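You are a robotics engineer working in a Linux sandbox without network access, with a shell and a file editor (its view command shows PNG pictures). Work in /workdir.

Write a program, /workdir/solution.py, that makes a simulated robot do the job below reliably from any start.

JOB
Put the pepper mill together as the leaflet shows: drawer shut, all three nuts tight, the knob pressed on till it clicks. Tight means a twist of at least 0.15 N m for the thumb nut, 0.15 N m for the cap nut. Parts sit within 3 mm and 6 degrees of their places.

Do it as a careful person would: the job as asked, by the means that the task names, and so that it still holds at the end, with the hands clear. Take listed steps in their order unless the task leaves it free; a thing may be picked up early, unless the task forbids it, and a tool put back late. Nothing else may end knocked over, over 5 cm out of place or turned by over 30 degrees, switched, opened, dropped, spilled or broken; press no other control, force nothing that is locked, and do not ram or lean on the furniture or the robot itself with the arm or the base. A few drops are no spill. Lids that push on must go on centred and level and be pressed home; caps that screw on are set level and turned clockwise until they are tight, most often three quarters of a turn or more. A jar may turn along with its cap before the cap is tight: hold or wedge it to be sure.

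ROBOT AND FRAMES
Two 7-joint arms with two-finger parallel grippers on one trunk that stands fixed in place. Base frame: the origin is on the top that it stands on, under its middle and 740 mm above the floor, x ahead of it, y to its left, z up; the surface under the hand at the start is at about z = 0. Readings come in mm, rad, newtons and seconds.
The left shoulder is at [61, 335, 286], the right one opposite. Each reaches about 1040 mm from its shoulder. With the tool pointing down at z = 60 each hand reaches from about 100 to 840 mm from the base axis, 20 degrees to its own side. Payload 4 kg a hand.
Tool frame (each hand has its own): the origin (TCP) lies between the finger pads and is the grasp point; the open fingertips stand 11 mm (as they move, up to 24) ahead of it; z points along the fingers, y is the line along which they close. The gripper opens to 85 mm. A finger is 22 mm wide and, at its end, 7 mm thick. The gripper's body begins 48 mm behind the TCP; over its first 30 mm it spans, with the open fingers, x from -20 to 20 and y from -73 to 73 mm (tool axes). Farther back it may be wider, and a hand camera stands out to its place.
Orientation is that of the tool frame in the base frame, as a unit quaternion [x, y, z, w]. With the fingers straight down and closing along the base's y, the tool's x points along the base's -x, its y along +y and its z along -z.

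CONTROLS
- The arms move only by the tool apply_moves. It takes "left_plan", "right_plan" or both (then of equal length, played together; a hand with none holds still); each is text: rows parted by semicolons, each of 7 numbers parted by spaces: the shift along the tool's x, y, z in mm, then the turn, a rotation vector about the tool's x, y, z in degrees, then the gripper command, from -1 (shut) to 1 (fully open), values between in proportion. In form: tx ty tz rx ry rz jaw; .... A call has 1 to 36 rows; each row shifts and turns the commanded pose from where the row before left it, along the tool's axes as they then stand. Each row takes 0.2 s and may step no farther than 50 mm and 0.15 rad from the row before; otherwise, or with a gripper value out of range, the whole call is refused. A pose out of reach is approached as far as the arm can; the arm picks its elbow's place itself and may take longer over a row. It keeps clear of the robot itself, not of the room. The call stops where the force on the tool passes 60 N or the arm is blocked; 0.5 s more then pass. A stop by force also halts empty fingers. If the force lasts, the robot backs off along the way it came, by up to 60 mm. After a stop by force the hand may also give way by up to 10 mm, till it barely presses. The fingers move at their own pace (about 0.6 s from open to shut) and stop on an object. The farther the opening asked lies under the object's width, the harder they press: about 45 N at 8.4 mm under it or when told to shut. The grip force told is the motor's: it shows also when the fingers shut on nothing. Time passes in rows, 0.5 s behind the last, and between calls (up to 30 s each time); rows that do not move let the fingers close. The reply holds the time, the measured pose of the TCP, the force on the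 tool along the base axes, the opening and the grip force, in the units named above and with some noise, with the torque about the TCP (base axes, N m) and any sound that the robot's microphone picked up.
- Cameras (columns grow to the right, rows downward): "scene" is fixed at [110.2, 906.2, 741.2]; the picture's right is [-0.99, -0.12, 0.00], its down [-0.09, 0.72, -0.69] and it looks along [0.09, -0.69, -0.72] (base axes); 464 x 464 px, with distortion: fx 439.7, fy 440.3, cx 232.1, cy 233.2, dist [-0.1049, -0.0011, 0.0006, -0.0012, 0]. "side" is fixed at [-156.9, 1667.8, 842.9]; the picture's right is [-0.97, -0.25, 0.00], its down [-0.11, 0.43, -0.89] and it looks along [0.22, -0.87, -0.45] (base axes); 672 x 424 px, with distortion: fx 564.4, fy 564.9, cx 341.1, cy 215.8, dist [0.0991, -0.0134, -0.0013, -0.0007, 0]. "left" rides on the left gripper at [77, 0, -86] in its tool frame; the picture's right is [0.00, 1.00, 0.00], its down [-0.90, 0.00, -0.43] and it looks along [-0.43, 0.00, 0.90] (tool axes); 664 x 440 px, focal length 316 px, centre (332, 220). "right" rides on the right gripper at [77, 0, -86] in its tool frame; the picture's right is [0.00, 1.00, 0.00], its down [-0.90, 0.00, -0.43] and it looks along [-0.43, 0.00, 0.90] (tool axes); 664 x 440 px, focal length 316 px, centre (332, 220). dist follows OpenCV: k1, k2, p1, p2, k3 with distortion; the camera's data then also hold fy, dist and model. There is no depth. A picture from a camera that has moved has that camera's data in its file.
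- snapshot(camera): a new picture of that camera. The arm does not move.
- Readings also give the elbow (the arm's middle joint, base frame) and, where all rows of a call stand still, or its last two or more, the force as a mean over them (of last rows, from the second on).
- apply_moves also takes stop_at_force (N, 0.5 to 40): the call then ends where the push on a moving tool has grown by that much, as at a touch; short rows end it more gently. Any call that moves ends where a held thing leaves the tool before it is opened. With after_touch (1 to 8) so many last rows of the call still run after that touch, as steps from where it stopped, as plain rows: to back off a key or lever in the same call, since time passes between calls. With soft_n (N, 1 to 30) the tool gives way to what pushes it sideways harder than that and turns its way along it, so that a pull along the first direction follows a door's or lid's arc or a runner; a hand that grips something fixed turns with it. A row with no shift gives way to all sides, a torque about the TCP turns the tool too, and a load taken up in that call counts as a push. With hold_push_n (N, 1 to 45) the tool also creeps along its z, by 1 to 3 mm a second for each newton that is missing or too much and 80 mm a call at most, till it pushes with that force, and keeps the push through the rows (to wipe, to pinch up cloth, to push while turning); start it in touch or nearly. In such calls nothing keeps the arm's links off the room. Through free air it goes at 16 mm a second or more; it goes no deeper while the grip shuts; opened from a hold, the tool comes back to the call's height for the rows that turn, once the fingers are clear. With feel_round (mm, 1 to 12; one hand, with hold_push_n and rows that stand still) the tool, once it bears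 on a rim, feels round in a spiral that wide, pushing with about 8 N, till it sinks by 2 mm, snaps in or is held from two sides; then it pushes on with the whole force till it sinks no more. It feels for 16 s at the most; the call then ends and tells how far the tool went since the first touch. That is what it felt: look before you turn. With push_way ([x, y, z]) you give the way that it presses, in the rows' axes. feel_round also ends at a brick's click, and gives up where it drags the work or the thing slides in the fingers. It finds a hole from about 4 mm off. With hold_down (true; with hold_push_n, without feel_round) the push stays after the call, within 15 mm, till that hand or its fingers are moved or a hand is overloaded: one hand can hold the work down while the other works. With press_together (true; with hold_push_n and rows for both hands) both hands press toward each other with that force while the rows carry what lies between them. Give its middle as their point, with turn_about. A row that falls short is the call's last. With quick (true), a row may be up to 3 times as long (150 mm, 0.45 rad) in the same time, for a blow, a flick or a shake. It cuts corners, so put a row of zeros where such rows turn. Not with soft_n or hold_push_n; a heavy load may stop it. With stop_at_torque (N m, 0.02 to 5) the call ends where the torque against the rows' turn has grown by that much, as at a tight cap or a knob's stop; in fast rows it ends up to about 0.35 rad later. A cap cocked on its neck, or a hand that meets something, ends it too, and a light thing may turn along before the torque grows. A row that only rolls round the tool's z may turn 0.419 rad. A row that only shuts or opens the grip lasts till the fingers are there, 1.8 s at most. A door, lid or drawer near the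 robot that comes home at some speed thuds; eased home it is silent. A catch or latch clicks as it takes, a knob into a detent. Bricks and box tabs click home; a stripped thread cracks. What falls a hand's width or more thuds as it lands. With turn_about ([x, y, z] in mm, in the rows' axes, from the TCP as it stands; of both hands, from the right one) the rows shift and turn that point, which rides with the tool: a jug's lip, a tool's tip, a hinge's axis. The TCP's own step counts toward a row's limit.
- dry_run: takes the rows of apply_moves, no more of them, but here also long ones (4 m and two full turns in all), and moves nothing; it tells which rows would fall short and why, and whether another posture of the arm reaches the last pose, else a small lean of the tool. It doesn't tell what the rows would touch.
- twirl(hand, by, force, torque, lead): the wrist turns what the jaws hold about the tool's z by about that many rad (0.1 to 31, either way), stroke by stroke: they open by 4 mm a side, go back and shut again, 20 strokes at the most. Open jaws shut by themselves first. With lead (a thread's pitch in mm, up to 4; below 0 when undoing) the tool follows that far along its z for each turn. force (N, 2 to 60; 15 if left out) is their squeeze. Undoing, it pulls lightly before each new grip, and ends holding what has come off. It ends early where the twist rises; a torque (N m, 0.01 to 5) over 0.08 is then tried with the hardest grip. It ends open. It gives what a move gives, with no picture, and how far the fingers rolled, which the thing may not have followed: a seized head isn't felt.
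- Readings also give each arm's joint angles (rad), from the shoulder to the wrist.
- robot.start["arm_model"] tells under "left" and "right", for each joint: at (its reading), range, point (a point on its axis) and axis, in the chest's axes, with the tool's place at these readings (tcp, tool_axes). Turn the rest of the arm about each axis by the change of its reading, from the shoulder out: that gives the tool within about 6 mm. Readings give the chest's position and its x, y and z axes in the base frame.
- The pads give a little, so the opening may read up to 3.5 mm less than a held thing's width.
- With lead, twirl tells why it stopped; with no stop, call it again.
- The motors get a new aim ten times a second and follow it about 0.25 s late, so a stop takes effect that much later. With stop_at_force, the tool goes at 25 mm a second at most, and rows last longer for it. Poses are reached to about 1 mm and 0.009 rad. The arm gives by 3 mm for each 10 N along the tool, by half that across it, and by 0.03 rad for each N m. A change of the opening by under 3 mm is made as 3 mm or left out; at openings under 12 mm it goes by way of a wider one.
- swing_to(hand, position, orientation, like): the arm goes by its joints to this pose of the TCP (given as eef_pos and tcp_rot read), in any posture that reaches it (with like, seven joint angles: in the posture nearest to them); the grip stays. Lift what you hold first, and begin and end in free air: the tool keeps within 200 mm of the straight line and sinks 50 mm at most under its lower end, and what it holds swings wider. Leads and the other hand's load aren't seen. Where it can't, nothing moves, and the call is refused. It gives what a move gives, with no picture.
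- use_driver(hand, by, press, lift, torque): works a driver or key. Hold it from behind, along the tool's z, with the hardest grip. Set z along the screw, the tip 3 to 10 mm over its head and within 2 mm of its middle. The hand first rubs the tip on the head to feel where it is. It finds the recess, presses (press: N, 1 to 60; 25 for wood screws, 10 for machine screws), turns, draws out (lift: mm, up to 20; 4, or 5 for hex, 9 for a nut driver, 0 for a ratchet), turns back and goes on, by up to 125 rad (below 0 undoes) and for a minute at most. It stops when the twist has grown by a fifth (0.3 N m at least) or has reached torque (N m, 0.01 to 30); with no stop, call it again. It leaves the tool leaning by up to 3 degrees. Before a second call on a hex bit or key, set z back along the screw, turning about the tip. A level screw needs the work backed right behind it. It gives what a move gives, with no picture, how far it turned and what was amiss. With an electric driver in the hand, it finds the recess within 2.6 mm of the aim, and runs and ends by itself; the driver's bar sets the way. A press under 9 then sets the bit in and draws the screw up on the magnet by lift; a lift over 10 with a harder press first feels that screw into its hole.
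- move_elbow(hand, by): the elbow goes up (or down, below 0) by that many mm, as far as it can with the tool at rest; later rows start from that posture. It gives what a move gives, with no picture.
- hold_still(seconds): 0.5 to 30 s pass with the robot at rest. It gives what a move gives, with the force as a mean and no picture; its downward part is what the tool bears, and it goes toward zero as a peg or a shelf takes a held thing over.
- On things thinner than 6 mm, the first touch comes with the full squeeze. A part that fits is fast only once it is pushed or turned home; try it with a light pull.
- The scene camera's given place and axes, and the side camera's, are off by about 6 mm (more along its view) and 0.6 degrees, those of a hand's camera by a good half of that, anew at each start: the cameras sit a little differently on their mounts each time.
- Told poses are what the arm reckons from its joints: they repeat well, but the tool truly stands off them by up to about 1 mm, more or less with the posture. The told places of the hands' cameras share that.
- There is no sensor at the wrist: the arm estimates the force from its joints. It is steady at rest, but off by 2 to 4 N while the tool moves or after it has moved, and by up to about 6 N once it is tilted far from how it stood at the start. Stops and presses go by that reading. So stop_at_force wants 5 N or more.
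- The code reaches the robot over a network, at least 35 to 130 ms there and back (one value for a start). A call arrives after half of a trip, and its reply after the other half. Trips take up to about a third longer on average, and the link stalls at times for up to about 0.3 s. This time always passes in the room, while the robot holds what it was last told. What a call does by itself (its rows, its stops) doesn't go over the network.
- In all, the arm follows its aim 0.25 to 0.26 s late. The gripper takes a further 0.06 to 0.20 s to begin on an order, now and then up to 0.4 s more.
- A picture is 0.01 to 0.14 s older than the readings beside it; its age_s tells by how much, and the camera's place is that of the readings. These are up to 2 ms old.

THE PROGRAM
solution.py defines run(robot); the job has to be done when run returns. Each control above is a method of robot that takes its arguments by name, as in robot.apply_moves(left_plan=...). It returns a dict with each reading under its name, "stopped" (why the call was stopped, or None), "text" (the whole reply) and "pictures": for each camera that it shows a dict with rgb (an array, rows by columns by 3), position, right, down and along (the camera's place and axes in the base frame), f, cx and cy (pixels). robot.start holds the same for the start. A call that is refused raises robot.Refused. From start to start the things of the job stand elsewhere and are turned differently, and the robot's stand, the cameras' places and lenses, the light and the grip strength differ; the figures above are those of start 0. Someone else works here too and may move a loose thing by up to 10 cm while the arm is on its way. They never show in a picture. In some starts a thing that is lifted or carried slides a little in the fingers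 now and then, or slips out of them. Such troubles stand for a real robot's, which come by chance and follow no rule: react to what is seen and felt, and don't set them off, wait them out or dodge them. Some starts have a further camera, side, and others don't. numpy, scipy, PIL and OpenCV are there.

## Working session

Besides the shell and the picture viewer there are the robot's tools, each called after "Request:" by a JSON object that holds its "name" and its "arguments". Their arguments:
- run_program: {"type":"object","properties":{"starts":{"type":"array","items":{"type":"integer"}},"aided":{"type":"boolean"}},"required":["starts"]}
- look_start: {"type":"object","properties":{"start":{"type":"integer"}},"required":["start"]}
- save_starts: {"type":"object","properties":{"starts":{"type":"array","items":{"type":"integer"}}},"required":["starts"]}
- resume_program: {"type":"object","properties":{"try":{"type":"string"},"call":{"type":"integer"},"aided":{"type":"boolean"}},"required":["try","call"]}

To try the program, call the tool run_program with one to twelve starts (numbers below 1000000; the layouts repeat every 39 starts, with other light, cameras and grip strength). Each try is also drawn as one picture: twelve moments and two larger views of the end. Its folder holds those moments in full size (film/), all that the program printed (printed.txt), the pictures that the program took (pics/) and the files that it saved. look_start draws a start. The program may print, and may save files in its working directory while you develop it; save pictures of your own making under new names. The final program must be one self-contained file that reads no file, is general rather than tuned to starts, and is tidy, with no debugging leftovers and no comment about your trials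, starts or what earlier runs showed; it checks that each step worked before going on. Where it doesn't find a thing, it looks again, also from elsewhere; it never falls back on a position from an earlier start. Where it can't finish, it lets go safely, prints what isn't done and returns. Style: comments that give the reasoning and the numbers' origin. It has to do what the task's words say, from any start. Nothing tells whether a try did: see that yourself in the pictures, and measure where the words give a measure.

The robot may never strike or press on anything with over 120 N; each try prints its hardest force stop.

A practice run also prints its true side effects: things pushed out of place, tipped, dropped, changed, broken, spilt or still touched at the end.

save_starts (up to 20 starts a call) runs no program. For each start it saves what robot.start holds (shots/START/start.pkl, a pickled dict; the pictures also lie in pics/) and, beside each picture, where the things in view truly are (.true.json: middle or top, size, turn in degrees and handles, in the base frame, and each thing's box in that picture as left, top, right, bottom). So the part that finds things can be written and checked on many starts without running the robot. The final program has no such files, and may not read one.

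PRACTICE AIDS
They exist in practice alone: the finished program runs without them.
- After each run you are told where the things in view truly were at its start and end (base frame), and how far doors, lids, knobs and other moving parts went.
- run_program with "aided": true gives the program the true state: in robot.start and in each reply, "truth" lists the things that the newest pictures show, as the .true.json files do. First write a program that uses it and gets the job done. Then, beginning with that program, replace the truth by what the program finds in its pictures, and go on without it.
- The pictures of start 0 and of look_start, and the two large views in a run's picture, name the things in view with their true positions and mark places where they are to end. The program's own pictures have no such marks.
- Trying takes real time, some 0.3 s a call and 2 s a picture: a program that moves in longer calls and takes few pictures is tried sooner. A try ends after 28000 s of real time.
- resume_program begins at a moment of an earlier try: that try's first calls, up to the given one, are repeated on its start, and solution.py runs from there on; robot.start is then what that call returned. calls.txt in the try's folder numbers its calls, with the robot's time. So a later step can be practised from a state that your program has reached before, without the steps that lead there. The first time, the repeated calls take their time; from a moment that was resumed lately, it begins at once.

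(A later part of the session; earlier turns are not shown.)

```bash
cd /workdir && cat src/00_head.py src/10_shape.py src/15_parts.py
```

```text
import heapq
import itertools

import cv2
import numpy as np
from scipy import ndimage
from scipy.spatial.distance import cdist
from scipy.spatial.transform import Rotation

HANDS = ("left", "right")
X, Y, Z = np.eye(3)


# ----------------------------------------------------------------------------
# Poses: 4 x 4 matrices, in mm and (where given as numbers) degrees
# ----------------------------------------------------------------------------

def pose(place=(0, 0, 0), axes=np.eye(3)):
    T = np.eye(4)
    T[:3, :3], T[:3, 3] = axes, place
    return T


def shift(x=0.0, y=0.0, z=0.0):
    return pose((x, y, z))


def turn(axis, degrees):
    return pose(axes=Rotation.from_rotvec(np.radians(degrees) * np.asarray(axis)).as_matrix())


def nudge(step):
    """The pose of a small step: three mm and a rotation vector in rad."""
    return pose(step[:3], Rotation.from_rotvec(step[3:]).as_matrix())


def step_of(T):
    return np.r_[T[:3, 3], Rotation.from_matrix(T[:3, :3]).as_rotvec()]


def inv(T):
    return pose(-T[:3, :3].T @ T[:3, 3], T[:3, :3].T)


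def carry(T, points):
    return np.asarray(points, float) @ T[:3, :3].T + T[:3, 3]


def norm(v):
    return np.sqrt(np.square(v).sum(-1))


def unit(v):
    v = np.asarray(v, float)
    return v / np.maximum(norm(v), 1e-9)[..., None]


def heading(v):
    return np.degrees(np.arctan2(v[1], v[0]))


def wrap(degrees, period=360.0):
    return (degrees + period / 2) % period - period / 2


def lean(T):
    """Degrees between a pose's z and straight up."""
    return np.degrees(np.arccos(np.clip(T[2, 2], -1, 1)))


def standing(x, y, yaw=0.0, z=0.0):
    return shift(x, y, z) @ turn(Z, yaw)


def tool_down(place, yaw):
    """Fingers straight down, the camera's side of the hand toward the heading yaw."""
    return pose(place) @ turn(Z, yaw) @ turn(X, 180)


# ----------------------------------------------------------------------------
# Shapes: what the pictures are compared with
# ----------------------------------------------------------------------------

class Piece:
    """A profile of (r, z) corners swept round a rectangle of half sizes a, b.

    With a = b = 0 that is a turned part, with a thin profile a box. The
    profile runs outward along the bottom, up the outside and back in.
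    """
    CELL = 0.1  # mm: the raster of the profile, for the inside test

    def __init__(self, profile, a=0.0, b=0.0, at=np.eye(4), hole=False):
        self.profile, self.half = np.array(profile, float), np.array([a, b])
        self.at, self.back, self.hole = at, inv(at), hole
        self.low = np.array([0.0, self.profile[:, 1].min() - self.CELL])
        cells = np.round((self.profile - self.low) / self.CELL).astype(np.int32)
        self.raster = np.zeros(cells.max(0)[::-1] + 2, np.uint8)
        cv2.fillPoly(self.raster, [cells], 1)

    def inside(self, points):
        p = carry(self.back, points)
        r = norm(np.maximum(np.abs(p[..., :2]) - self.half, 0))
        rows, cols = self.raster.shape
        row = np.clip((p[..., 2] - self.low[1]) / self.CELL + 0.5, 0, rows - 1).astype(int)
        return self.raster[row, np.minimum(r / self.CELL + 0.5, cols - 1).astype(int)] > 0

    def outline(self, count):
        """Points of the rectangle, the outward way at each, and that of the facet after it."""
        if self.half.any():
            per = 2 if self.profile[:, 0].max() < 0.1 else 5
            angles = np.concatenate([np.linspace(k, k + 1, per) for k in range(4)]) * np.pi / 2
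            base = np.repeat([[1, 1], [-1, 1], [-1, -1], [1, -1]], per, 0) * self.half
        else:
            angles = np.arange(count) * 2 * np.pi / count
            base = np.zeros((count, 2))
        between = (angles + np.r_[angles[1:], 2 * np.pi]) / 2
        ways = [np.c_[np.cos(a), np.sin(a), 0 * a] for a in (angles, between)]
        return np.c_[base, 0 * angles], ways[0], ways[1]

    def corners(self, count=12):
        base, out, _ = self.outline(count)
        return carry(self.at, [base + r * out + z * Z for r, z in self.profile])

    def edges(self, spacing):
        """Samples of all facet edges: point, direction and the normals on both sides."""
        count = 4 * int(np.clip(self.profile[:, 0].max() * np.pi / 2 / spacing, 6, 16))
        base, out, facet = self.outline(count)
        rings = [base + r * out + z * Z for r, z in self.profile]
        run = unit(np.roll(self.profile, -1, 0) - self.profile)
        normals = [dz * facet - dr * Z for dr, dz in run]
        lines = []
        for i, (r, _) in enumerate(self.profile):
            ring, above = rings[i], rings[(i + 1) % len(rings)]
            if r > 0:
                lines += zip(ring, np.roll(ring, -1, 0), normals[i - 1], normals[i])
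            if abs(run[i, 1]) > 0.01 and max(r, self.profile[(i + 1) % len(rings), 0]) > 0:
                every = 2 if len(ring) == 8 else 1  # a box's corner is one sharp edge
                lines += list(zip(ring, above, np.roll(normals[i], every, 0), normals[i]))[every - 1::every]
        samples, owed = [], 0.0
        for p, q, n1, n2 in lines:
            owed += norm(q - p) / spacing
            n = max(round(owed), 0)
            owed -= n
            samples += [(p + (q - p) * (k + 0.5) / n, unit(q - p), n1, n2) for k in range(n)]
        samples = np.array(samples) @ self.at[:3, :3].T
        samples[:, 0] += self.at[:3, 3]
        return samples


def box(x0, x1, y0, y1, z0, z1, r=0.0, hole=False):
    """A box, its edges rounded by r."""
    if r:
        arc = [(r * np.sin(a) + 0.01, r - r * np.cos(a)) for a in np.radians([0, 30, 60, 90])]
    else:
        arc = [(0.01, 0)]
    profile = [(0, z0)] + [(d, z0 + h) for d, h in arc] + [(d, z1 - h) for d, h in arc[::-1]] + [(0, z1)]
    return Piece(profile, (x1 - x0) / 2 - r, (y1 - y0) / 2 - r, shift((x0 + x1) / 2, (y0 + y1) / 2), hole)


def rod(r, z0, z1, x=0.0, hole=False):
    return Piece([(0, z0), (r, z0), (r, z1), (0, z1)], at=shift(x), hole=hole)


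class Shape:
    """Pieces joined, with holes taken out; z = 0 is where it stands."""

    def __init__(self, pieces, spacing=1.5):
        self.solids = [p for p in pieces if not p.hole]
        self.holes = [p for p in pieces if p.hole]
        self.hull = np.concatenate([p.corners().reshape(-1, 3) for p in self.solids])
        self.low, self.high = self.hull.min(0), self.hull.max(0)
        self.middle = (self.low + self.high) / 2
        kept = []
        for piece in pieces:
            samples = piece.edges(spacing)
            within = samples[:, 0] - 0.25 * (samples[:, 2] + samples[:, 3])
            covered = np.zeros(len(samples), bool)
            for other in self.solids if piece.hole else pieces:
                if other is not piece:
                    covered |= other.inside(within)
            samples = samples[covered == piece.hole]
            sharp = (samples[:, 2] * samples[:, 3]).sum(1) < 0.6
            kept.append((samples, sharp, np.full(len(samples), piece.hole)))
        self.samples, self.sharp, self.of_hole = (np.concatenate(c) for c in zip(*kept))

    def inside(self, points):
        found = np.any([p.inside(points) for p in self.solids], 0)
        for hole in self.holes:
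            found &= ~hole.inside(points)
        return found

    def hides(self, points, eye):
        """Whether the shape stands between each point and the eye (all in its own frame)."""
        way = unit(eye - points) + 1e-9
        t0, t1 = (self.low - points) / way, (self.high - points) / way
        near = np.maximum(np.minimum(t0, t1).max(1), 1.0)
        far = np.minimum(np.maximum(t0, t1).min(1), norm(eye - points))
        hidden = far > near
        t = near[hidden, None] + (far - near)[hidden, None] * np.linspace(0.01, 0.99, 24) ** 1.5
        hidden[hidden] = self.inside(points[hidden, None] + t[..., None] * way[hidden, None]).any(1)
        return hidden

    def seen_edges(self, eye):
        """Points and directions of the outline and the sharp edges that show from the eye."""
        point, along, n1, n2 = self.samples.transpose(1, 0, 2)
        front1, front2 = ((eye - point) * n1).sum(1) > 0, ((eye - point) * n2).sum(1) > 0
        shown = np.where(self.of_hole, self.sharp, (front1 != front2) | (self.sharp & front1))
        shown[shown] = ~self.hides((point + 0.15 * (n1 + n2))[shown], eye)
        return point[shown], along[shown]


# ----------------------------------------------------------------------------
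# The mill: its parts as measured in close pictures, their places as the leaflet shows them
# ----------------------------------------------------------------------------

POST_X, POST_TOP = 46.0, 121.0   # the two threaded posts, in the case's frame
SHAFT_FOOT, SHAFT_TOP = 54.0, 145.0
CRANK_REACH = 68.0               # from the square hole to the knob's pin


def case_shape():
    posts = [Piece([(0, 68), (7, 68), (7, 71.5), (2.9, 71.5), (2.9, 119.5), (2, POST_TOP), (0, POST_TOP)],
                   at=shift(x)) for x in (-POST_X, POST_X)]
    seat = Piece([(0, 50), (16, 50), (16, 56), (20.4, 56), (20.4, 68), (0, 68)], hole=True)
    return Shape([box(-62, 62, -62, 62, 0, 8, 2), box(-55, -43, -55, 55, 8, 50.3), box(43, 55, -55, 55, 8, 50.3),
                  box(-44, 44, 43, 55, 8, 50.3), box(-59, 59, -59, 59, 50.3, 68),
                  seat, rod(23.7, 67.6, 68, hole=True)] + posts, 2.5)


def drawer_shape():
    wall = [(0, 0), (3.4, 0), (4.8, 0.6), (5.4, 2), (5.4, 33.2), (5.1, 34.2), (4.4, 34.9), (3.4, 35.2), (2, 35.2),
            (1, 34.9), (0.3, 34.2), (0.11, 33.2), (0.11, 4), (0, 4)]
    knob = [(0, 42), (4.2, 42), (4.2, 51), (8.6, 51), (8.6, 60.5), (7.1, 62), (0, 62)]
    return Shape([Piece(wall, 36.6, 42.7, shift(0, 13.9)), box(-49, 49, -42, -34.2, 0, 39.6, 2),
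                  Piece(knob, at=shift(z=21) @ turn(X, 90))], 2.5)


def shaft_shape():
    return Shape([Piece([(0, 0), (12.5, 0), (13.5, 1), (13.5, 5), (6.5, 23), (5, 25), (5, 71), (0, 71)]),
                  box(-3.5, 3.5, -3.5, 3.5, 71, 80), Piece([(0, 80), (2.9, 80), (2.9, 89.5), (2, 91), (0, 91)])])


def bridge_shape():
    return Shape([box(-57, 57, -11, 11, 0, 10), rod(5.6, 0, 10, hole=True),
                  rod(3.7, 0, 10, POST_X, hole=True), rod(3.7, 0, 10, -POST_X, hole=True)])


def crank_shape():
    return Shape([box(-11, 11, -11, 11, 0, 9), box(10, CRANK_REACH, -7, 7, 0, 8.9), rod(10, 0, 9, CRANK_REACH),
                  rod(3, 9, 24, CRANK_REACH), box(-3.9, 3.9, -3.9, 3.9, 0, 9, hole=True)], 1.2)


def turned(*profile):
    return Shape([Piece(profile)], 1.2 if max(profile)[0] < 15 else 1.8)


class Part:
    """One loose part: what it is like, where it belongs and where it was last seen."""

    def __init__(self, name, shape, colour, goal, width, grip, symmetry, entry=0.0):
        self.name, self.shape, self.colour = name, shape, colour
        self.goal = goal          # its final pose in the case's frame
        self.width = width        # between the fingers
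        self.grip = np.array(grip, float)  # where the fingertips end, in its own frame
        self.symmetry = symmetry  # degrees after which it fits again; 0 if it is round
        self.entry = entry        # mm over its goal at which it first meets what it goes onto
        self.pose = None
        self.fitted = False


def mill_parts():
    """The parts by name. Fingertips end where they stay clear of what lies under the fitted part."""
    ring = turned((14.8, 0), (19.2, 0), (20, 0.8), (20, 22), (17.3, 22), (14.8, 8))
    hopper = turned((20.8, 0), (24.3, 0), (24.3, 11), (36, 26.5), (36, 29), (35, 30), (33.5, 30), (19, 12), (20.8, 10))
    thumb = turned((3.3, 0), (7.5, 0), (7.5, 3), (10.9, 4.5), (10.9, 13), (10, 14), (3.3, 14))
    spacer = turned((5.3, 0), (8.9, 0), (8.9, 17), (5.3, 17))
    cap = turned((3.3, 0), (9, 0), (10.9, 2.5), (10.9, 13), (8, 17), (4, 18.7), (0, 19), (0, 13), (3.3, 13))
    knob = turned((3.2, 0), (8, 0), (8, 5), (13, 13), (13, 22), (9, 28), (5, 29.7), (0, 30), (0, 16), (3.2, 16))
    parts = [
        Part("case", case_shape(), "walnut", np.eye(4), 41.8, (0, 38.1, 57.5), 360),
        Part("drawer", drawer_shape(), "oak", shift(0, -20.8, 8), 13.2, (22, -35.4, 17), 360),
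        Part("ring burr", ring, "steel", shift(z=56), 40, (0, 0, 13.5), 0, 12),
        Part("shaft", shaft_shape(), "steel", shift(z=SHAFT_FOOT), 7, (0, 0, 72.7), 90, 24),
        Part("hopper", hopper, "brass", shift(z=68), 72, (0, 0, 21), 0, 10),
        Part("bridge", bridge_shape(), "black", shift(z=98), 22, (0, 0, 2), 180, SHAFT_TOP - 98),
        Part("thumb nut 1", thumb, "brass", shift(POST_X, 0, 108), 21.8, (0, 0, 4.5), 0, POST_TOP - 108),
        Part("thumb nut 2", thumb, "brass", shift(-POST_X, 0, 108), 21.8, (0, 0, 4.5), 0, POST_TOP - 108),
        Part("spacer", spacer, "blue", shift(z=108), 17.8, (0, 0, 5), 0, SHAFT_TOP - 108),
        Part("crank", crank_shape(), "red", shift(z=125), 22, (0, 0, 1.8), 360, SHAFT_TOP - 125),
        Part("cap nut", cap, "black", shift(z=134), 21.8, (0, 0, 3.5), 0, SHAFT_TOP - 134),
        Part("knob", knob, "walnut", shift(CRANK_REACH, 0, 134), 26, (0, 0, 9), 0, 15),
    ]
    return {part.name: part for part in parts}
```

```bash
cd /workdir && cat src/20_view.py src/30_arm.py
```

```text
# ----------------------------------------------------------------------------
# Pictures of the hands' cameras, and fitting shapes to their edges
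# ----------------------------------------------------------------------------

# The camera in the tool frame as the robot tells it: right, down, along.
MOUNT = pose((76.9, 0.0, -85.9), np.array([Y, unit((-0.903, 0, -0.43)), unit((-0.43, 0, 0.903))]).T)
FOCAL, CENTRE, FRAME = 316.4, np.array([332.0, 220.0]), np.array([664, 440])


def tip_ahead(opening):
    """How far the fingertips stand ahead of the TCP: 11 mm open, 24 mm shut, on a 57 mm link."""
    return 24.3 - 57.15 + np.sqrt(57.15 ** 2 - (opening / 2 - 5.3) ** 2)


def project(points):
    """Pixels of points that are given in the camera's frame."""
    return CENTRE - 0.5 + FOCAL * points[..., :2] / np.maximum(points[..., 2:], 1.0)


def paint(mask, points, value=1):
    """Fills the outline of a convex body that is given in the camera's frame."""
    points = points[points[:, 2] > 5]
    if len(points) > 2:
        pixels = np.clip(project(points), -3000, 3000) * 8
        cv2.fillConvexPoly(mask, cv2.convexHull(pixels.astype(np.int32)), value, shift=3)


def block(xs, ys, zs):
    return np.array(list(itertools.product(xs, ys, zs)), float)


def gripper_mask(mount, opening):
    """Where a hand's own fingers, links and body lie in its picture, with about a mm to spare."""
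    mask = np.zeros(FRAME[::-1], np.uint8)
    tip, half = tip_ahead(opening), opening / 2
    pad = np.r_[block((-12, 12), (half - 1, half + 9), (tip - 39, tip + 1)),
                block((-9, 9), (half + 17,), (tip - 39, tip - 16))]
    links = np.r_[block((-15, 15), (half + 3, half + 24), (tip - 37,)),
                  block((-21, 21), (half + 1, half + 36), (tip - 48,)),
                  block((-21, 21), (half / 2, 75), (-62,))]
    for body in (pad, links, block((-38, 32), (0, 38), (-62, -66))):
        for side in (1, -1):
            paint(mask, carry(inv(mount), body * (1, side, 1)))
    return mask


class View:
    """One picture with the pose of the tool that took it."""

    def __init__(self, picture, hand, opening, mounts):
        self.rgb, self.hand, self.opening, self.mounts = picture["rgb"], hand, opening, mounts
        axes = np.array([picture["right"], picture["down"], picture["along"]]).T
        self.tool = pose(picture["position"], Rotation.from_matrix(axes).as_matrix()) @ inv(MOUNT)
        # Logarithms make an edge as strong in shade as in light; 20 keeps the grain of black down.
        self.log = np.log(cv2.GaussianBlur(self.rgb.astype(np.float32), (0, 0), 0.6) + 20)
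        self.blind = gripper_mask(mounts[hand], opening)

    @property
    def camera(self):
        return self.tool @ self.mounts[self.hand]

    def pixels(self, points):
        return project(carry(inv(self.camera), points))

    def rays(self, pixels):
        flat = (np.asarray(pixels, float) - CENTRE + 0.5) / FOCAL
        return np.concatenate([flat, np.ones_like(flat[..., :1])], -1) @ self.camera[:3, :3].T

    def on_level(self, pixels, z):
        """Where the pixels' rays meet the level z; rays that rise end far away."""
        eye, rays = self.camera[:3, 3], self.rays(pixels)
        return eye + rays * ((z - eye[2]) / np.minimum(rays[..., 2:], -1e-3))

    def shows(self, pixels):
        col, row = np.clip(np.round(pixels), 0, FRAME - 1).astype(int).T
        return ((pixels > 3) & (pixels < FRAME - 4)).all(-1) & (self.blind[row, col] == 0).T

    def steps(self, pixels, normals, reach):
        """Colour change per pixel along each normal, at half pixels out to the reach."""
        offsets = np.arange(-reach - 1, reach + 1.1, 0.5)
        line = pixels[:, None] + offsets[:, None] * normals[:, None]
        sideways = normals[:, None, ::-1] * (1, -1)
        values = sum(cv2.remap(self.log, (line + k * sideways).astype(np.float32), None, cv2.INTER_LINEAR,
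                               borderMode=cv2.BORDER_REPLICATE) for k in (-1, 0, 1)) / 3
        return offsets[1:-1], norm(values[:, 2:] - values[:, :-2])


class Outline:
    """A shape's edges as one view should show them, given the shape's pose and what may hide it."""

    def __init__(self, shape, T, view, others=(), only=None):
        self.view = view
        eye = view.camera[:3, 3]
        points, along = shape.seen_edges(carry(inv(T), eye))
        keep = view.shows(view.pixels(carry(T, points)))
        if only:
            keep &= only(points)
        for other, place in others:
            keep &= ~other.hides(carry(inv(place) @ T, points), carry(inv(place), eye))
        self.points, self.along = points[keep], along[keep]

    def match(self, T, reach):
        """Pixels from each sample to the picture's edge, their weights, and how a step changes them."""
        M = inv(self.view.camera) @ T
        p = carry(M, self.points)
        pixels = project(p)
        normals = unit(project(p + 0.1 * self.along @ M[:3, :3].T) - pixels)[:, ::-1] * (1, -1)
        offsets, step = self.view.steps(pixels, normals, reach)
        mid, rows = step[:, 1:-1], np.arange(len(p))
        peaks = (mid >= step[:, :-2]) & (mid > step[:, 2:])
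        k = (peaks * mid / (mid + 0.15) * np.exp(-(offsets[1:-1] / reach) ** 2)).argmax(1)
        a, b, c = step[rows, k], step[rows, k + 1], step[rows, k + 2]
        miss = offsets[k + 1] + np.clip(0.25 * (a - c) / np.minimum(a - 2 * b + c, -1e-6), -0.25, 0.25)
        # The table's grain makes steps of about 0.025; real edges are over 0.08.
        weight = peaks[rows, k] * np.clip((b - 0.025) / 0.06, 0, 1)
        pull = np.c_[normals, -(normals * p[:, :2]).sum(1) / p[:, 2]] * FOCAL / p[:, 2:]
        own = pull @ M[:3, :3]
        return miss, weight, np.c_[own, np.cross(self.points, own)], -np.c_[pull, np.cross(p, pull)]


def fit(shape, T, views, freedom, reaches=(8, 5, 3, 2), others=(), only=None):
    """Moves a shape till its edges lie on the pictures'.

    freedom: how far it is expected to be off along and about its own axes (mm, degrees).
    Returns the pose and the share of its edges that were found within a pixel.
    """
    stiff = 1 / np.square(np.r_[freedom[:3], np.radians(freedom[3:])] + 1e-5)
    first, share = T, 0.0
    for reach in reaches:
        outlines = [o for o in (Outline(shape, T, v, others, only) for v in views) if len(o.points) > 5]
        if not outlines:
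            return T, 0.0
        for _ in range(2):
            miss, weight, slope, _ = (np.concatenate(c) for c in zip(*(o.match(T, reach) for o in outlines)))
            share = float(np.mean(weight * (np.abs(miss) < 1.0)))
            step, gone = np.zeros(6), step_of(inv(first) @ T)
            for scale in (reach, reach / 2, reach / 4):
                w = weight / (1 + ((miss - slope @ step) / scale) ** 2)
                step = np.linalg.solve(slope.T * w @ slope + np.diag(stiff), slope.T @ (w * miss) - stiff * gone)
            T = T @ nudge(step)
    return T, share


def fit_mount(shape, T, views, reaches=(10, 6, 4, 3, 2, 2)):
    """Fits a shape's pose and the camera's seat on the hand together, from views all round it."""
    hand, mounts = views[0].hand, views[0].mounts
    # The shape stands flat on the table; the camera is off by some 4 mm and 0.4 degrees.
    stiff = 1 / np.square([50, 50, 0.05, 0.001, 0.001, 1, 4, 4, 4, 0.007, 0.007, 0.007])
    first = T
    for reach in reaches:
        outlines = [o for o in (Outline(shape, T, v) for v in views) if len(o.points) > 5]
        for _ in range(2):
            found = [o.match(T, reach) for o in outlines]
            miss, weight, by_pose, by_mount = (np.concatenate(c) for c in zip(*found))
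            slope, step = np.c_[by_pose, by_mount], np.zeros(12)
            gone = np.r_[step_of(inv(first) @ T), step_of(inv(MOUNT) @ mounts[hand])]
            for scale in (reach, reach / 2, reach / 4):
                w = weight / (1 + ((miss - slope @ step) / scale) ** 2)
                step = np.linalg.solve(slope.T * w @ slope + np.diag(stiff), slope.T @ (w * miss) - stiff * gone)
            T, mounts[hand] = T @ nudge(step[:6]), mounts[hand] @ nudge(step[6:])
    return T, [float(np.mean(w * (np.abs(m) < 1.0))) for m, w, _, _ in found]


# ----------------------------------------------------------------------------
# The arms' kinematics, and the room that they must keep clear of
# ----------------------------------------------------------------------------

def gripper_balls(opening):
    """Rows of x, y, z, radius in the tool frame that cover fingers, links, body and camera."""
    tip, half = tip_ahead(opening), opening / 2
    finger = np.array([(x, half + y, tip, 0) for x in (-11, 0, 11) for y in (0, 7.5)]
                      + [(x, half + 6, tip - z, 6.5) for x in (-5, 5) for z in (12, 24)]
                      + [(0, half + 9, tip - 38, 15), (0, half + 12, tip - 56, 21), (0, 42 + 0.27 * half, -64, 22)])
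    body = [(0, 0, -88, 39), (0, 0, -125, 42), (0, 0, -165, 47), (45, 20, -160, 32), (45, -20, -160, 32),
            (83, 0, -97, 28)]
    return np.r_[finger, finger * (1, -1, 1, 1), body]


class Arm:
    """Forward and inverse kinematics, for many poses at once."""

    def __init__(self, model, chest):
        self.axes, self.points = unit(model["axis"]), np.array(model["point"]) + chest
        self.tool = pose(np.array(model["tcp"]) + chest,
                         Rotation.from_matrix(np.transpose(model["tool_axes"])).as_matrix())
        # From here on the model is that of all joints at zero, the arm pointing straight up.
        self.points, self.axes, self.tool = (c[0] for c in self.chain(-np.array([model["at"]])))
        self.signs = np.sign(self.axes.sum(1))
        self.shoulder = np.r_[self.points[0, :2], self.points[1, 2]]
        self.upper, self.fore = self.points[3, 2] - self.points[1, 2], self.points[5, 2] - self.points[3, 2]
        self.hand = self.tool[2, 3] - self.points[5, 2]
        # Room to spare at each joint's ends, for the small corrections that follow a planned pose.
        self.limits = np.array(model["range"]) + np.outer([0.2, 0.2, 0.2, 0.05, 0.2, 0.06, 0.2], [1, -1])
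        self.limits[3, 0] = 0.3

    def chain(self, Q):
        """Each joint's point and axis, and the tool's pose, for rows of joint angles."""
        R, t = np.tile(np.eye(3), (len(Q), 1, 1)), np.zeros((len(Q), 3))
        points, axes = [], []
        for axis, point, q in zip(self.axes, self.points, Q.T[..., None, None]):
            points.append(R @ point + t)
            axes.append(R @ axis)
            K = np.cross(np.eye(3), axis)
            R = R @ (np.eye(3) + np.sin(q) * K + (1 - np.cos(q)) * (K @ K))
            t = points[-1] - R @ point
        moved = np.tile(np.eye(4), (len(Q), 1, 1))
        moved[:, :3, :3], moved[:, :3, 3] = R, t
        return np.stack(points, 1), np.stack(axes, 1), moved @ self.tool

    def solve(self, tools):
        """Joint angles with the elbow straight up (joint 3 at zero), and which of them are usable."""
        tools = np.reshape(tools, (-1, 4, 4))
        place, R = tools[:, :3, 3], tools[:, :3, :3]
        wrist = place - self.hand * R[:, :, 2] - self.shoulder
        a, b = self.upper, self.fore
        d = np.clip(norm(wrist), a - b + 10, a + b - 1)
        Q = np.zeros((len(tools), 7))
        Q[:, 0] = np.arctan2(wrist[:, 1], wrist[:, 0])
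        Q[:, 1] = np.arctan2(norm(wrist[:, :2]), wrist[:, 2]) - np.arccos((a * a + d * d - b * b) / (2 * a * d))
        Q[:, 3] = np.arccos((d * d - a * a - b * b) / (2 * a * b))
        forearm = Rotation.from_euler("ZY", np.c_[Q[:, 0], Q[:, 1] + Q[:, 3]])
        rest = forearm.inv().as_matrix() @ R @ self.tool[:3, :3].T
        Q[:, 4] = np.arctan(rest[:, 1, 2] * rest[:, 0, 2] / (rest[:, 0, 2] ** 2 + 1e-5))
        Q[:, 5] = np.arctan2(rest[:, 0, 2] * np.cos(Q[:, 4]) + rest[:, 1, 2] * np.sin(Q[:, 4]), rest[:, 2, 2])
        rest = Rotation.from_euler("ZY", Q[:, 4:6]).inv().as_matrix() @ rest
        Q[:, 6] = np.arctan2(rest[:, 1, 0], rest[:, 0, 0])
        Q *= self.signs
        for _ in range(3):  # Newton steps take up the links' small sideways offsets
            points, axes, now = self.chain(Q)
            twist = Rotation.from_matrix(R @ now[:, :3, :3].transpose(0, 2, 1)).as_rotvec()
            error = np.c_[place - now[:, :3, 3], 300 * twist]
            J = np.concatenate([np.cross(axes, now[:, None, :3, 3] - points), 300 * axes], 2)
            J[:, 2] = 0
            step = J @ np.linalg.solve(J.transpose(0, 2, 1) @ J + 20 * np.eye(6), error[..., None])
            Q += np.clip(step[..., 0], -0.2, 0.2)
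        return Q, (norm(error) < 2) & ((Q > self.limits[:, 0]) & (Q < self.limits[:, 1])).all(1)

    def balls(self, Q, carried):
        """Centres and radii of balls that cover the arm's links, then those that ride on its tool."""
        points, _, tools = self.chain(Q)
        links = [(1, 3, np.linspace(0.15, 1, 7), [50] * 6 + [62]), (3, 5, np.linspace(0.2, 1, 5), [45] * 4 + [55]),
                 (5, 6, np.array([0.35, 0.65]), [42] * 2)]
        centres = [points[:, None, i] + t[:, None] * (points[:, None, j] - points[:, None, i]) for i, j, t, _ in links]
        centres.append(carried[:, :3] @ tools[:, :3, :3].transpose(0, 2, 1) + tools[:, None, :3, 3])
        return np.concatenate(centres, 1), np.concatenate([link[3] for link in links] + [carried[:, 3]])


LINK_BALLS, UPPER_BALLS = 14, 9  # how many of Arm.balls cover the links, and those next to its own column


def from_box(points, low, high):
    over = np.maximum(low - points, points - high)
    return norm(np.maximum(over, 0)) + np.minimum(over.max(-1), 0)


def from_rod(points, a, b, radius):
    a, run = np.array(a, float), np.subtract(b, a)
    return norm(points - a - np.clip((points - a) @ run / (run @ run), 0, 1)[..., None] * run) - radius


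def from_mast(points):
    """Distance from the robot's mast: its foot, the plate on that, the leaning pole and the head."""
    return np.min([np.maximum(norm(points[..., :2]) - 53, points[..., 2] - 85),
                   from_box(points, np.array([-120, -38, 70]), np.array([82, 38, 116])),
                   from_rod(points, (-3, 0, 110), (-175, 0, 680), 28),
                   from_rod(points, (-175, 0, 700), (-150, 0, 860), 85)], 0)


# The leaflet leans on a stand. Its frame: the middle of its lower edge, x toward the wall behind it.
LEAFLET_HALF, LEAFLET_TOP, LEAFLET_DEEP = 210.0, np.array([152.0, 264.0]), 193.0


def from_leaflet(points, leaflet):
    """Distance from the leaflet with its stand, and from the wall that it stands before."""
    x, y, z = np.moveaxis(carry(inv(leaflet), points), -1, 0)
    run = unit(LEAFLET_TOP)
    wedge = np.max([run[0] * z - run[1] * x, np.abs(y) - LEAFLET_HALF, z - LEAFLET_TOP[1], -x], 0)
    return np.minimum(wedge, LEAFLET_DEEP + 25 - x)


def from_part(points, part):
    p = carry(inv(part.pose), points)
    shape = part.shape
    if part.name == "case":
        p[..., 0] = np.abs(p[..., 0])
        return np.min([from_box(p, shape.low, np.array([62, 62, 8])),
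                       from_box(p, np.array([-59, -59, 0]), np.array([59, 59, 68])),
                       from_rod(p, (POST_X, 0, 68), (POST_X, 0, POST_TOP - 3), 3)], 0)
    if part.name == "shaft":
        return np.minimum(from_rod(p, (0, 0, 10), (0, 0, 86), 5), norm(p - (0, 0, 8)) - 15)
    if part.symmetry == 0:
        return from_box(np.stack([norm(p[..., :2]), p[..., 2]], -1), shape.low[1:], shape.high[1:])
    return from_box(p, shape.low, shape.high)
```

```bash
cd /workdir && cat src/40_hand.py dev/logwrap.py dev/t2.py
```

```text
# ----------------------------------------------------------------------------
# Moving the hands
# ----------------------------------------------------------------------------

class Trouble(Exception):
    """A step did not work as planned; it may be tried again."""


class Lost(Trouble):
    """What the hand held has left the fingers."""


class Room:
    """What is known of the table: the parts, the leaflet and both hands."""

    def __init__(self, robot):
        self.robot, self.readings = robot, robot.start
        self.parts, self.leaflet = mill_parts(), None
        self.case = self.parts["case"]
        self.mounts = {name: MOUNT.copy() for name in HANDS}
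        self.hands = [Hand(self, name) for name in HANDS]

    def other(self, hand):
        return self.hands[hand is self.hands[0]]

    def resting(self, but=()):
        """The parts whose places are known and that are in no hand."""
        held = [hand.load for hand in self.hands]
        return [p for p in self.parts.values() if p.pose is not None and p not in held and p not in but]

    def set_case(self, T):
        """The case's pose is new; what is fitted has moved with it."""
        for part in self.parts.values():
            if part.fitted:
                part.pose = T @ inv(self.case.pose) @ part.pose
        self.case.pose = T

    def from_fixed(self, points):
        gap = from_mast(points)
        return gap if self.leaflet is None else np.minimum(gap, from_leaflet(points, self.leaflet))

    def clearance(self, hand, Q, carried, but=(), other_arm=True):
        """Least free mm round an arm and what rides on its tool, for each row of joint angles.

        Parts are known to a mm or two, the room and the robot's own shape only to about 10.
        """
        centres, radii = hand.arm.balls(Q, carried)
        other = self.other(hand)
        gap = np.minimum(self.from_fixed(centres), other.from_column(centres)) - 10
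        gap[:, UPPER_BALLS:] = np.minimum(gap[:, UPPER_BALLS:], hand.from_column(centres[:, UPPER_BALLS:]) - 10)
        gap[:, :LINK_BALLS] -= 10  # the elbow strays a little from the planned posture
        gap = np.minimum(gap, centres[..., 2] + 0.5)
        if other_arm:
            theirs, sizes = other.arm.balls(other.joints[None], other.carried())
            gap = np.minimum(gap, (cdist(centres.reshape(-1, 3), theirs[0]) - sizes).min(1).reshape(gap.shape) - 4)
        low = centres[..., 2] - radii < 200
        for part in self.resting(but):
            gap[low] = np.minimum(gap[low], from_part(centres[low], part) - 1)
        return (gap - radii).min(1)


def load_balls(part, held):
    """Points all over a part's outside, in the frame of the tool that holds it."""
    hull = part.shape.samples[:, 0]
    hull = hull[np.unique(np.round(hull / 16), axis=0, return_index=True)[1]]
    return np.c_[carry(held, hull), np.zeros(len(hull))]


class Hand:
    """One arm with its gripper and camera."""

    def __init__(self, room, name):
        self.room, self.name, start = room, name, room.robot.start
        self.arm = Arm(start["arm_model"][name], np.array(start["chest position"]))
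        self.asked = 85.0      # the opening that the fingers are told
        self.load = None       # the part in the fingers
        self.held = None       # its pose in the tool frame
        self.gripped = 0.0     # the opening with which it was taken
        self.calibrated = self.parked = False

    def reading(self, what):
        return np.array(self.room.readings[f"{self.name}_{what}"], float)

    @property
    def tool(self):
        return pose(self.reading("eef_pos"), Rotation.from_quat(self.reading("tcp_rot")).as_matrix())

    @property
    def joints(self):
        return self.reading("joint angles")

    @property
    def opening(self):
        return float(self.reading("width"))

    def from_column(self, points):
        return from_rod(points, self.arm.shoulder * (1, 1, 0), self.arm.shoulder, 50)

    def carried(self):
        balls = gripper_balls(max(self.opening, self.asked))
        return balls if self.load is None else np.r_[balls, load_balls(self.load, self.held)]

    def call(self, control, **arguments):
        try:
            self.room.readings = reply = getattr(self.room.robot, control)(**arguments)
        except self.room.robot.Refused as refusal:
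            raise Trouble(f"{control} was refused: {refusal}") from None
        if self.load is not None and self.opening < 0.6 * self.gripped:
            raise Lost(f"the {self.load.name} has left the {self.name} hand")
        return reply

    def rows(self, steps, **options):
        """Plays steps (mm and rad in the tool's axes); the reply of the last call made."""
        jaw = np.clip(self.asked / 42.5 - 1, -1, 1)
        text = [" ".join(f"{v:.4f}" for v in (*s[:3], *np.degrees(s[3:]), jaw)) for s in steps]
        for first in range(0, len(text), 36):
            reply = self.call("apply_moves", **{f"{self.name}_plan": "; ".join(text[first:first + 36])}, **options)
            if reply["stopped"]:
                break
        return reply

    def line(self, goal, pace=30.0, rest=0, **options):
        """Straight to a pose at pace mm a row, then so many rows at rest."""
        whole = step_of(inv(self.tool) @ goal)
        count = int(max(norm(whole[:3]) / pace, norm(whole[3:]) / 0.12)) + 1
        steps = [np.r_[Rotation.from_rotvec(-whole[3:] * i / count).apply(whole[:3]), whole[3:]] / count
                 for i in range(count)]
        return self.rows(steps + [np.zeros(6)] * rest, **options)

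    def settle(self, goal, within=0.2):
        """A move ends up to a mm off, which the readings show: small further moves take that out."""
        for _ in range(3):
            off = step_of(inv(self.tool) @ goal)
            if norm(off[:2]) < within and abs(off[2]) < 0.7 and norm(off[3:]) < 0.005:
                break
            self.line(goal, rest=1)

    def roll(self, angle, pace=0.3, **options):
        count = int(abs(angle) / pace) + 1
        return self.rows([np.r_[0, 0, 0, 0, 0, angle / count]] * count, **options)

    def fingers(self, opening):
        opening = min(opening, 85.0)
        if opening != self.asked:
            self.asked = opening
            self.rows([np.zeros(6)])

    def look(self):
        picture = self.room.robot.snapshot(camera=self.name)["pictures"][self.name]
        return View(picture, self.name, self.opening, self.room.mounts)

    def effort(self, Q, start=None):
        """Seconds to get to each posture: swings take 2.9 s a rad, rolls of the last joint 0.7."""
        change = np.abs(Q - (self.joints if start is None else start))
        return 2.9 * change[..., :6].max(-1) + 0.7 * change[..., 6]

    def route(self, goal):
        """Postures that lead to the goal's, the joints moving evenly between them, clear of everything."""
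        start, carried = self.joints, self.carried()
        ends = self.arm.chain(np.array([start, goal]))[2]
        stops = [shift(z=z - T[2, 3]) @ T for T in ends for z in (110, 160, 220, 300, 400) if z > T[2, 3] + 5]
        for T, (radius, z) in itertools.product(ends, ((270, 240), (250, 420), (420, 400))):
            out = unit((T[:3, 3] - self.arm.hand * T[:3, 2] - self.arm.shoulder) * (1, 1, 0))
            stops.append(tool_down(np.r_[(self.arm.shoulder + radius * out)[:2], z], heading(out)))
        Q, usable = self.arm.solve(stops)
        nodes = np.repeat(np.r_[[start, goal], Q[usable]], 2, 0)
        nodes[::2, 6], nodes[1::2, 6] = start[6], goal[6]  # each stop, before and after the wrist's roll
        gaps = self.room.clearance(self, nodes, carried)
        queue, done = [(0.0, 0.0, [0])], set()
        while queue:
            _, spent, path = heapq.heappop(queue)
            here = path[-1]
            if here in done:
                continue
            if len(path) > 1:
                a, b = nodes[path[-2]], nodes[here]
                count = int(max(np.abs(b - a)[:6].max() / 0.025, abs(b[6] - a[6]) / 0.12)) + 2
                # 8 mm to spare on the way, or at least what an end of the whole way has.
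                wanted = min([8.0] + [gaps[k] - 0.7 for k in (0, 3) if k in path[-2:]])
                if self.room.clearance(self, np.linspace(a, b, count), carried).min() < wanted:
                    continue
            if here == 3:
                return nodes[path]
            done.add(here)
            for k, node in enumerate(nodes):
                if k not in done and (gaps[k] > min(8.0, gaps[0] - 0.7, gaps[3] - 0.7)):
                    rate = 0.7 if k // 2 == here // 2 else 2.9
                    cost = spent + 0.8 + rate * np.abs(node - nodes[here]).max()
                    heapq.heappush(queue, (cost + 0.8 * self.effort(goal, node), cost, path + [k]))
        raise Trouble(f"no clear way for the {self.name} hand")

    def travel(self, goal):
        """Through free air to a pose of the tool."""
        Q, usable = self.arm.solve(goal)
        if not usable[0]:
            raise Trouble(f"a pose is out of the {self.name} hand's reach")
        path, self.parked = self.route(Q[0]), False
        for a, b in zip(path, path[1:]):
            if np.array_equal(a[:6], b[:6]):
                self.roll((b[6] - a[6]) * self.arm.signs[6])
                continue
            # Over 1.3 rad an arc would leave the 200 mm within which swing_to keeps to even joint moves.
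            for q in np.linspace(a, b, int(np.abs(b - a).max() / 1.3) + 2)[1:]:
                T = self.arm.chain(q[None])[2][0]
                reply = self.call("swing_to", hand=self.name, position=T[:3, 3].tolist(), like=q.tolist(),
                                  orientation=Rotation.from_matrix(T[:3, :3]).as_quat().tolist())
                if reply["stopped"]:
                    raise Trouble(f"the {self.name} hand was stopped on its way: {reply['stopped']}")

    def rate(self, tools, carried, but=(), other_arm=False):
        """Postures for poses of the tool, and their clearance: far below zero where out of reach."""
        Q, usable = self.arm.solve(tools)
        gaps = np.full(len(Q), -999.0)
        if usable.any():
            gaps[usable] = self.room.clearance(self, Q[usable], carried, but, other_arm)
        return Q, gaps

    def park(self):
        """High up and as far round to its own side as the wall allows, out of the other hand's way."""
        if self.parked:
            return
        side = np.sign(self.arm.shoulder[1])
        angles = side * np.arange(-45, 61, 15)
        tools = [tool_down(carry(standing(*self.arm.shoulder[:2], a), (240, 0, 420)), a) for a in angles]
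        Q, _ = self.arm.solve(tools)
        Q[:, 6] = np.clip(self.joints[6], -2.8, 2.8)
        clear = self.room.clearance(self, Q, self.carried(), other_arm=False) > 15
        self.travel(self.arm.chain(Q[np.flatnonzero(clear)[-1:] if clear.any() else [0]])[2][0])
        self.parked = True

    def go(self, goal):
        """Travels, with the other hand parked first."""
        self.room.other(self).park()
        self.travel(goal)

import pickle, time, os, traceback
class LogRobot:
    def __init__(s, robot):
        s.r=robot; s.start=dict(robot.start); s.Refused=robot.Refused; s.n=0; s.f=open('log.txt','w',buffering=1); s.pics=[]; s.room=None
        if 'arm_model' not in s.start: s.start['arm_model']=pickle.load(open('/workdir/shots/0/start.pkl','rb'))['arm_model']
        s.st=s.start; s.truth=s.start.get('truth'); s.t0=time.time(); os.makedirs('v',exist_ok=True)
    def note(s,*a): s.f.write('   # '+' '.join(str(np.round(x,2).tolist()) if isinstance(x,(np.ndarray,float,np.floating)) else str(x) for x in a)+'\n')
    def __getattr__(s,name):
        def f(**k):
            try: r=getattr(s.r,name)(**k)
            except s.Refused as e: s.note('REFUSED',name,e); raise
            s.n+=1
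            if r.get('truth'): s.truth=r['truth']
            if name=='snapshot':
                h=k['camera'];P=dict(r['pictures'][h]);P.update(hand=h,truth=r.get('truth'),opening=s.st.get(h+'_width'),n=s.n,state={a:b for a,b in s.st.items() if a not in('pictures','text','truth','arm_model')})
                if s.room:
                    P['mounts']={a:b.copy() for a,b in s.room.mounts.items()};P['leaflet']=s.room.leaflet
                    P['parts']={p.name:(p.pose,p.fitted) for p in s.room.parts.values()};P['loads']={x.name:(x.load.name,x.held) for x in s.room.hands if x.load}
                pickle.dump(P,open('v/%04d.pkl'%s.n,'wb'));s.f.write('%d snap %s\n'%(s.n,h));return r
            s.st=r;h=k.get('hand') or ('left' if 'left_plan' in k else 'right')
            ex=[l for l in r['text'].split('\n') if not l.startswith(('time_s','left_','right_','chest','left joints','right joints','hardest','stops so'))]
            o={a:(round(b,2) if isinstance(b,float) else b) for a,b in k.items() if a not in('hand','left_plan','right_plan','position','orientation','like')}
            R=Rotation.from_quat(r[h+'_tcp_rot']).as_matrix();q=r[h+'_joint angles']
            s.f.write('%d %.0fs %s %s %s%s yaw%.1f tilt%.1f F%s Tz%.2f w%.1f q3=%.2f q7=%.2f %s\n'%(s.n,r['time_s'],name[:5],h[0],o or '',r[h+'_eef_pos'],np.degrees(np.arctan2(R[1,0],R[0,0])),np.degrees(np.arccos(min(1,-R[2,2]))),r[h+'_ft_force'],r[h+'_wrist_torque'][2],r[h+'_width'],q[2],q[6],' | '.join(ex) and '!! '+' | '.join(ex)))
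            return r
        return f
LOG=[None]
def note(*a):
    if LOG[0]: LOG[0].note(*a)
def six(T): return np.r_[T[:3,3],np.degrees(Rotation.from_matrix(T[:3,:3]).as_euler('xyz'))]
def true_pose(t,part): return standing(*t['centre'][:2],t['yaw'],t['foot_top_z'][0])@shift(*-part.shape.middle[:2])
def run(robot):
    LOG[0]=L=LogRobot(robot)
    try: main(L)
    except Exception: L.note(traceback.format_exc());print(traceback.format_exc()[-300:])
    L.note('real',time.time()-L.t0,'cpu',time.process_time())
def grasp_of(part,yaw): # tool in part frame
    return tool_down(part.grip,yaw)@shift(z=-tip_ahead(part.width))
def calibrate(room,hand):
    case=room.case;c=case.pose[:3,3];out=heading(c-hand.arm.shoulder);V=[]
    order=[(-135,170),(-45,220),(45,170),(135,220)]
    if hand.joints[6]*hand.arm.signs[6]<0: order=order[::-1]
    for a,z in order:
        hand.go(tool_down([c[0],c[1],z],out+a));hand.rows([np.zeros(6)]);V.append(hand.look())
    T,sc=fit_mount(case.shape,case.pose,V,(16,10,6,4,3,2,2));note('calib',hand.name,six(inv(MOUNT)@room.mounts[hand.name]),six(T),np.array(sc))
    for v in V: note('  single',six(fit(case.shape,T,[v],(3,3,3,.5,.5,2),(3,2))[0]))
    room.set_case(T)
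def refresh(room,part):
    nm={'case':'mill case','drawer':'mill drawer','shaft':'burr shaft','bridge':'bridge bar','spacer':'spacer sleeve','knob':'wooden knob'}.get(part.name,part.name.rstrip(' 12'))
    c=[t for t in LOG[0].truth if t['name']==nm]
    if part.pose is None: t=c[part.name.endswith('2')]
    else: t=min(c,key=lambda t:norm(np.array(t['centre'])-part.pose[:3,3]))
    return true_pose(t,part),t
def yaws(part):
    return np.arange(0,360,15) if part.symmetry==0 else [0,90,180,270] if part.name=='shaft' else [0,180]
def pick(room,part,hands=None):
    for attempt in range(3):
        best=[]
        for hand in hands or room.hands:
            G=np.array([part.pose@grasp_of(part,y) for y in yaws(part)]);b=gripper_balls(min(85,part.width+18))
            Q,g=hand.rate(G,b,(part,));Q2,g2=hand.rate(G@shift(z=-45),b,(part,))
            best+=[(hand.effort(Q[i])+abs(Q[i,6])+0.02*abs(norm(G[i,:2,3]-hand.arm.shoulder[:2])-420),hand.name,y) for i,y in enumerate(yaws(part)) if min(g[i],g2[i])>0]
        _,hn,y=min(best);hand=room.hands[HANDS.index(hn)];g=grasp_of(part,y)
        hand.fingers(part.width+18);hand.go(part.pose@g@shift(z=-45));v=hand.look()
        T,t=refresh(room,part)
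        if norm(T[:3,3]-part.pose[:3,3])<5: break
        note('MOVED',part.name);part.pose=T
    if part.name!='shaft':
        T,sc=fit(part.shape,part.pose,[v],(5,5,.01,.01,.01,5 if part.symmetry else .01));note('pre',part.name,six(T),sc,'true',six(part.pose));part.pose=T
    hand.line(part.pose@g,15,1);hand.settle(part.pose@g,.4);hand.fingers(0)
    hand.load,hand.held,hand.gripped=part,inv(hand.tool)@part.pose,hand.opening
    note('held0',six(hand.held))
    hand.line(shift(z=25)@hand.tool,15)
    return hand
def sight(room,hand):
    v=hand.look();part=hand.load
    others=[(p.shape,p.pose) for p in room.parts.values() if p.fitted]+[(part.shape,v.tool@hand.held)]
    T,sc=fit(room.case.shape,room.case.pose,[v],(5,5,.3,.05,.05,3),others=others);note('case',six(inv(room.case.pose)@T),sc);room.set_case(T)
    T,sc=fit(part.shape,v.tool@hand.held,[v],(2,2,.2,.3,.3,.3),(5,3,2));note('held',six(inv(v.tool)@T),sc)
    T2,sc2=fit(part.shape,T,[v],(2,2,2,3,3,.3),(3,2));note('held free',six(inv(v.tool)@T2),sc2)
    if sc>.6 and part.name not in('shaft','cap nut'): hand.held=inv(v.tool)@T
def report(room,hand,part):
    hand.look();T,t=refresh(room,part);C,_=refresh(room,room.case);note('RESULT',part.name,six(inv(C)@T),t['tilt'],t['foot_top_z'],'case',six(C))
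def insert(room,part):
    hand=pick(room,part);case=room.case
    if part.symmetry==0: hand.held=hand.held@turn(Z,heading(inv(hand.held)[:3,0]))
    opts=[0] if part.name=='crank' else [0,180]
    if part.name=='shaft': a=-90*round(heading(inv(hand.held)[:3,0])/90);opts=[a,a+180]
    f=lambda a,z:case.pose@part.goal@turn(Z,a)@shift(z=z)@inv(hand.held)
    Q,g=hand.rate([f(a,part.entry+8) for a in opts],hand.carried())
    a=opts[int(np.argmin(np.abs(Q[:,6])+100*(g<-100)))]
    hand.go(f(a,max(part.entry+8,128-part.goal[2,3]) if part.name=='ring burr' else 155-part.goal[2,3] if part.name=='hopper' else part.entry+10))
    if part.name in('ring burr','hopper'): hand.line(f(a,part.entry+8),20)
    hand.rows([np.zeros(6)]);sight(room,hand)
    hand.settle(f(a,part.entry+3))
    def depth(): return (inv(case.pose@part.goal)@hand.tool@hand.held)[:3,3]
    hand.line(f(a,-2),2,stop_at_force=6);note('depth',depth())
    nut='nut' in part.name
    if depth()[2]>2.5 and not nut and part.name!='knob':
        hand.rows([np.zeros(6)]*4,hold_push_n=8,feel_round=2.5);note('depth',depth())
        hand.line(shift(z=-depth()[2]-2)@hand.tool,2,stop_at_force=6);note('depth',depth())
    if part.name=='knob':
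        hand.rows([np.zeros(6)]*15,hold_push_n=26);note('depth',depth())
    if nut:
        hand.look()
        hand.rows([np.zeros(6)]*4,hold_push_n=6);note('depth',depth())
        hand.load=None
        for i in range(3):
            r=hand.call('twirl',hand=hand.name,by=12.5 if i==0 else 31,force=20,torque=0.2,lead=1.25);note('depth',depth())
            part.pose=hand.tool@hand.held;report(room,hand,part)
            if 'tight' in r['text'] or 'rose' in r['text']: break
        hand.asked=1
    part.pose=hand.tool@hand.held;hand.load=None;part.fitted=True
    hand.fingers(part.width+10);hand.line(shift(z=max(35,175-hand.tool[2,3]))@hand.tool,20,1);report(room,hand,part)
def main(L):
    room=L.room=Room(L)
    for p in room.parts.values(): p.pose=refresh(room,p)[0]
    t=[t for t in L.truth if t['name']=='leaflet'][0];room.leaflet=standing(*t['centre'][:2],t['yaw']+90)@shift(-96.5)
    for h in room.hands: calibrate(room,h)
    for n in list(room.parts)[2:10]: note('=====',n);insert(room,room.parts[n])
```

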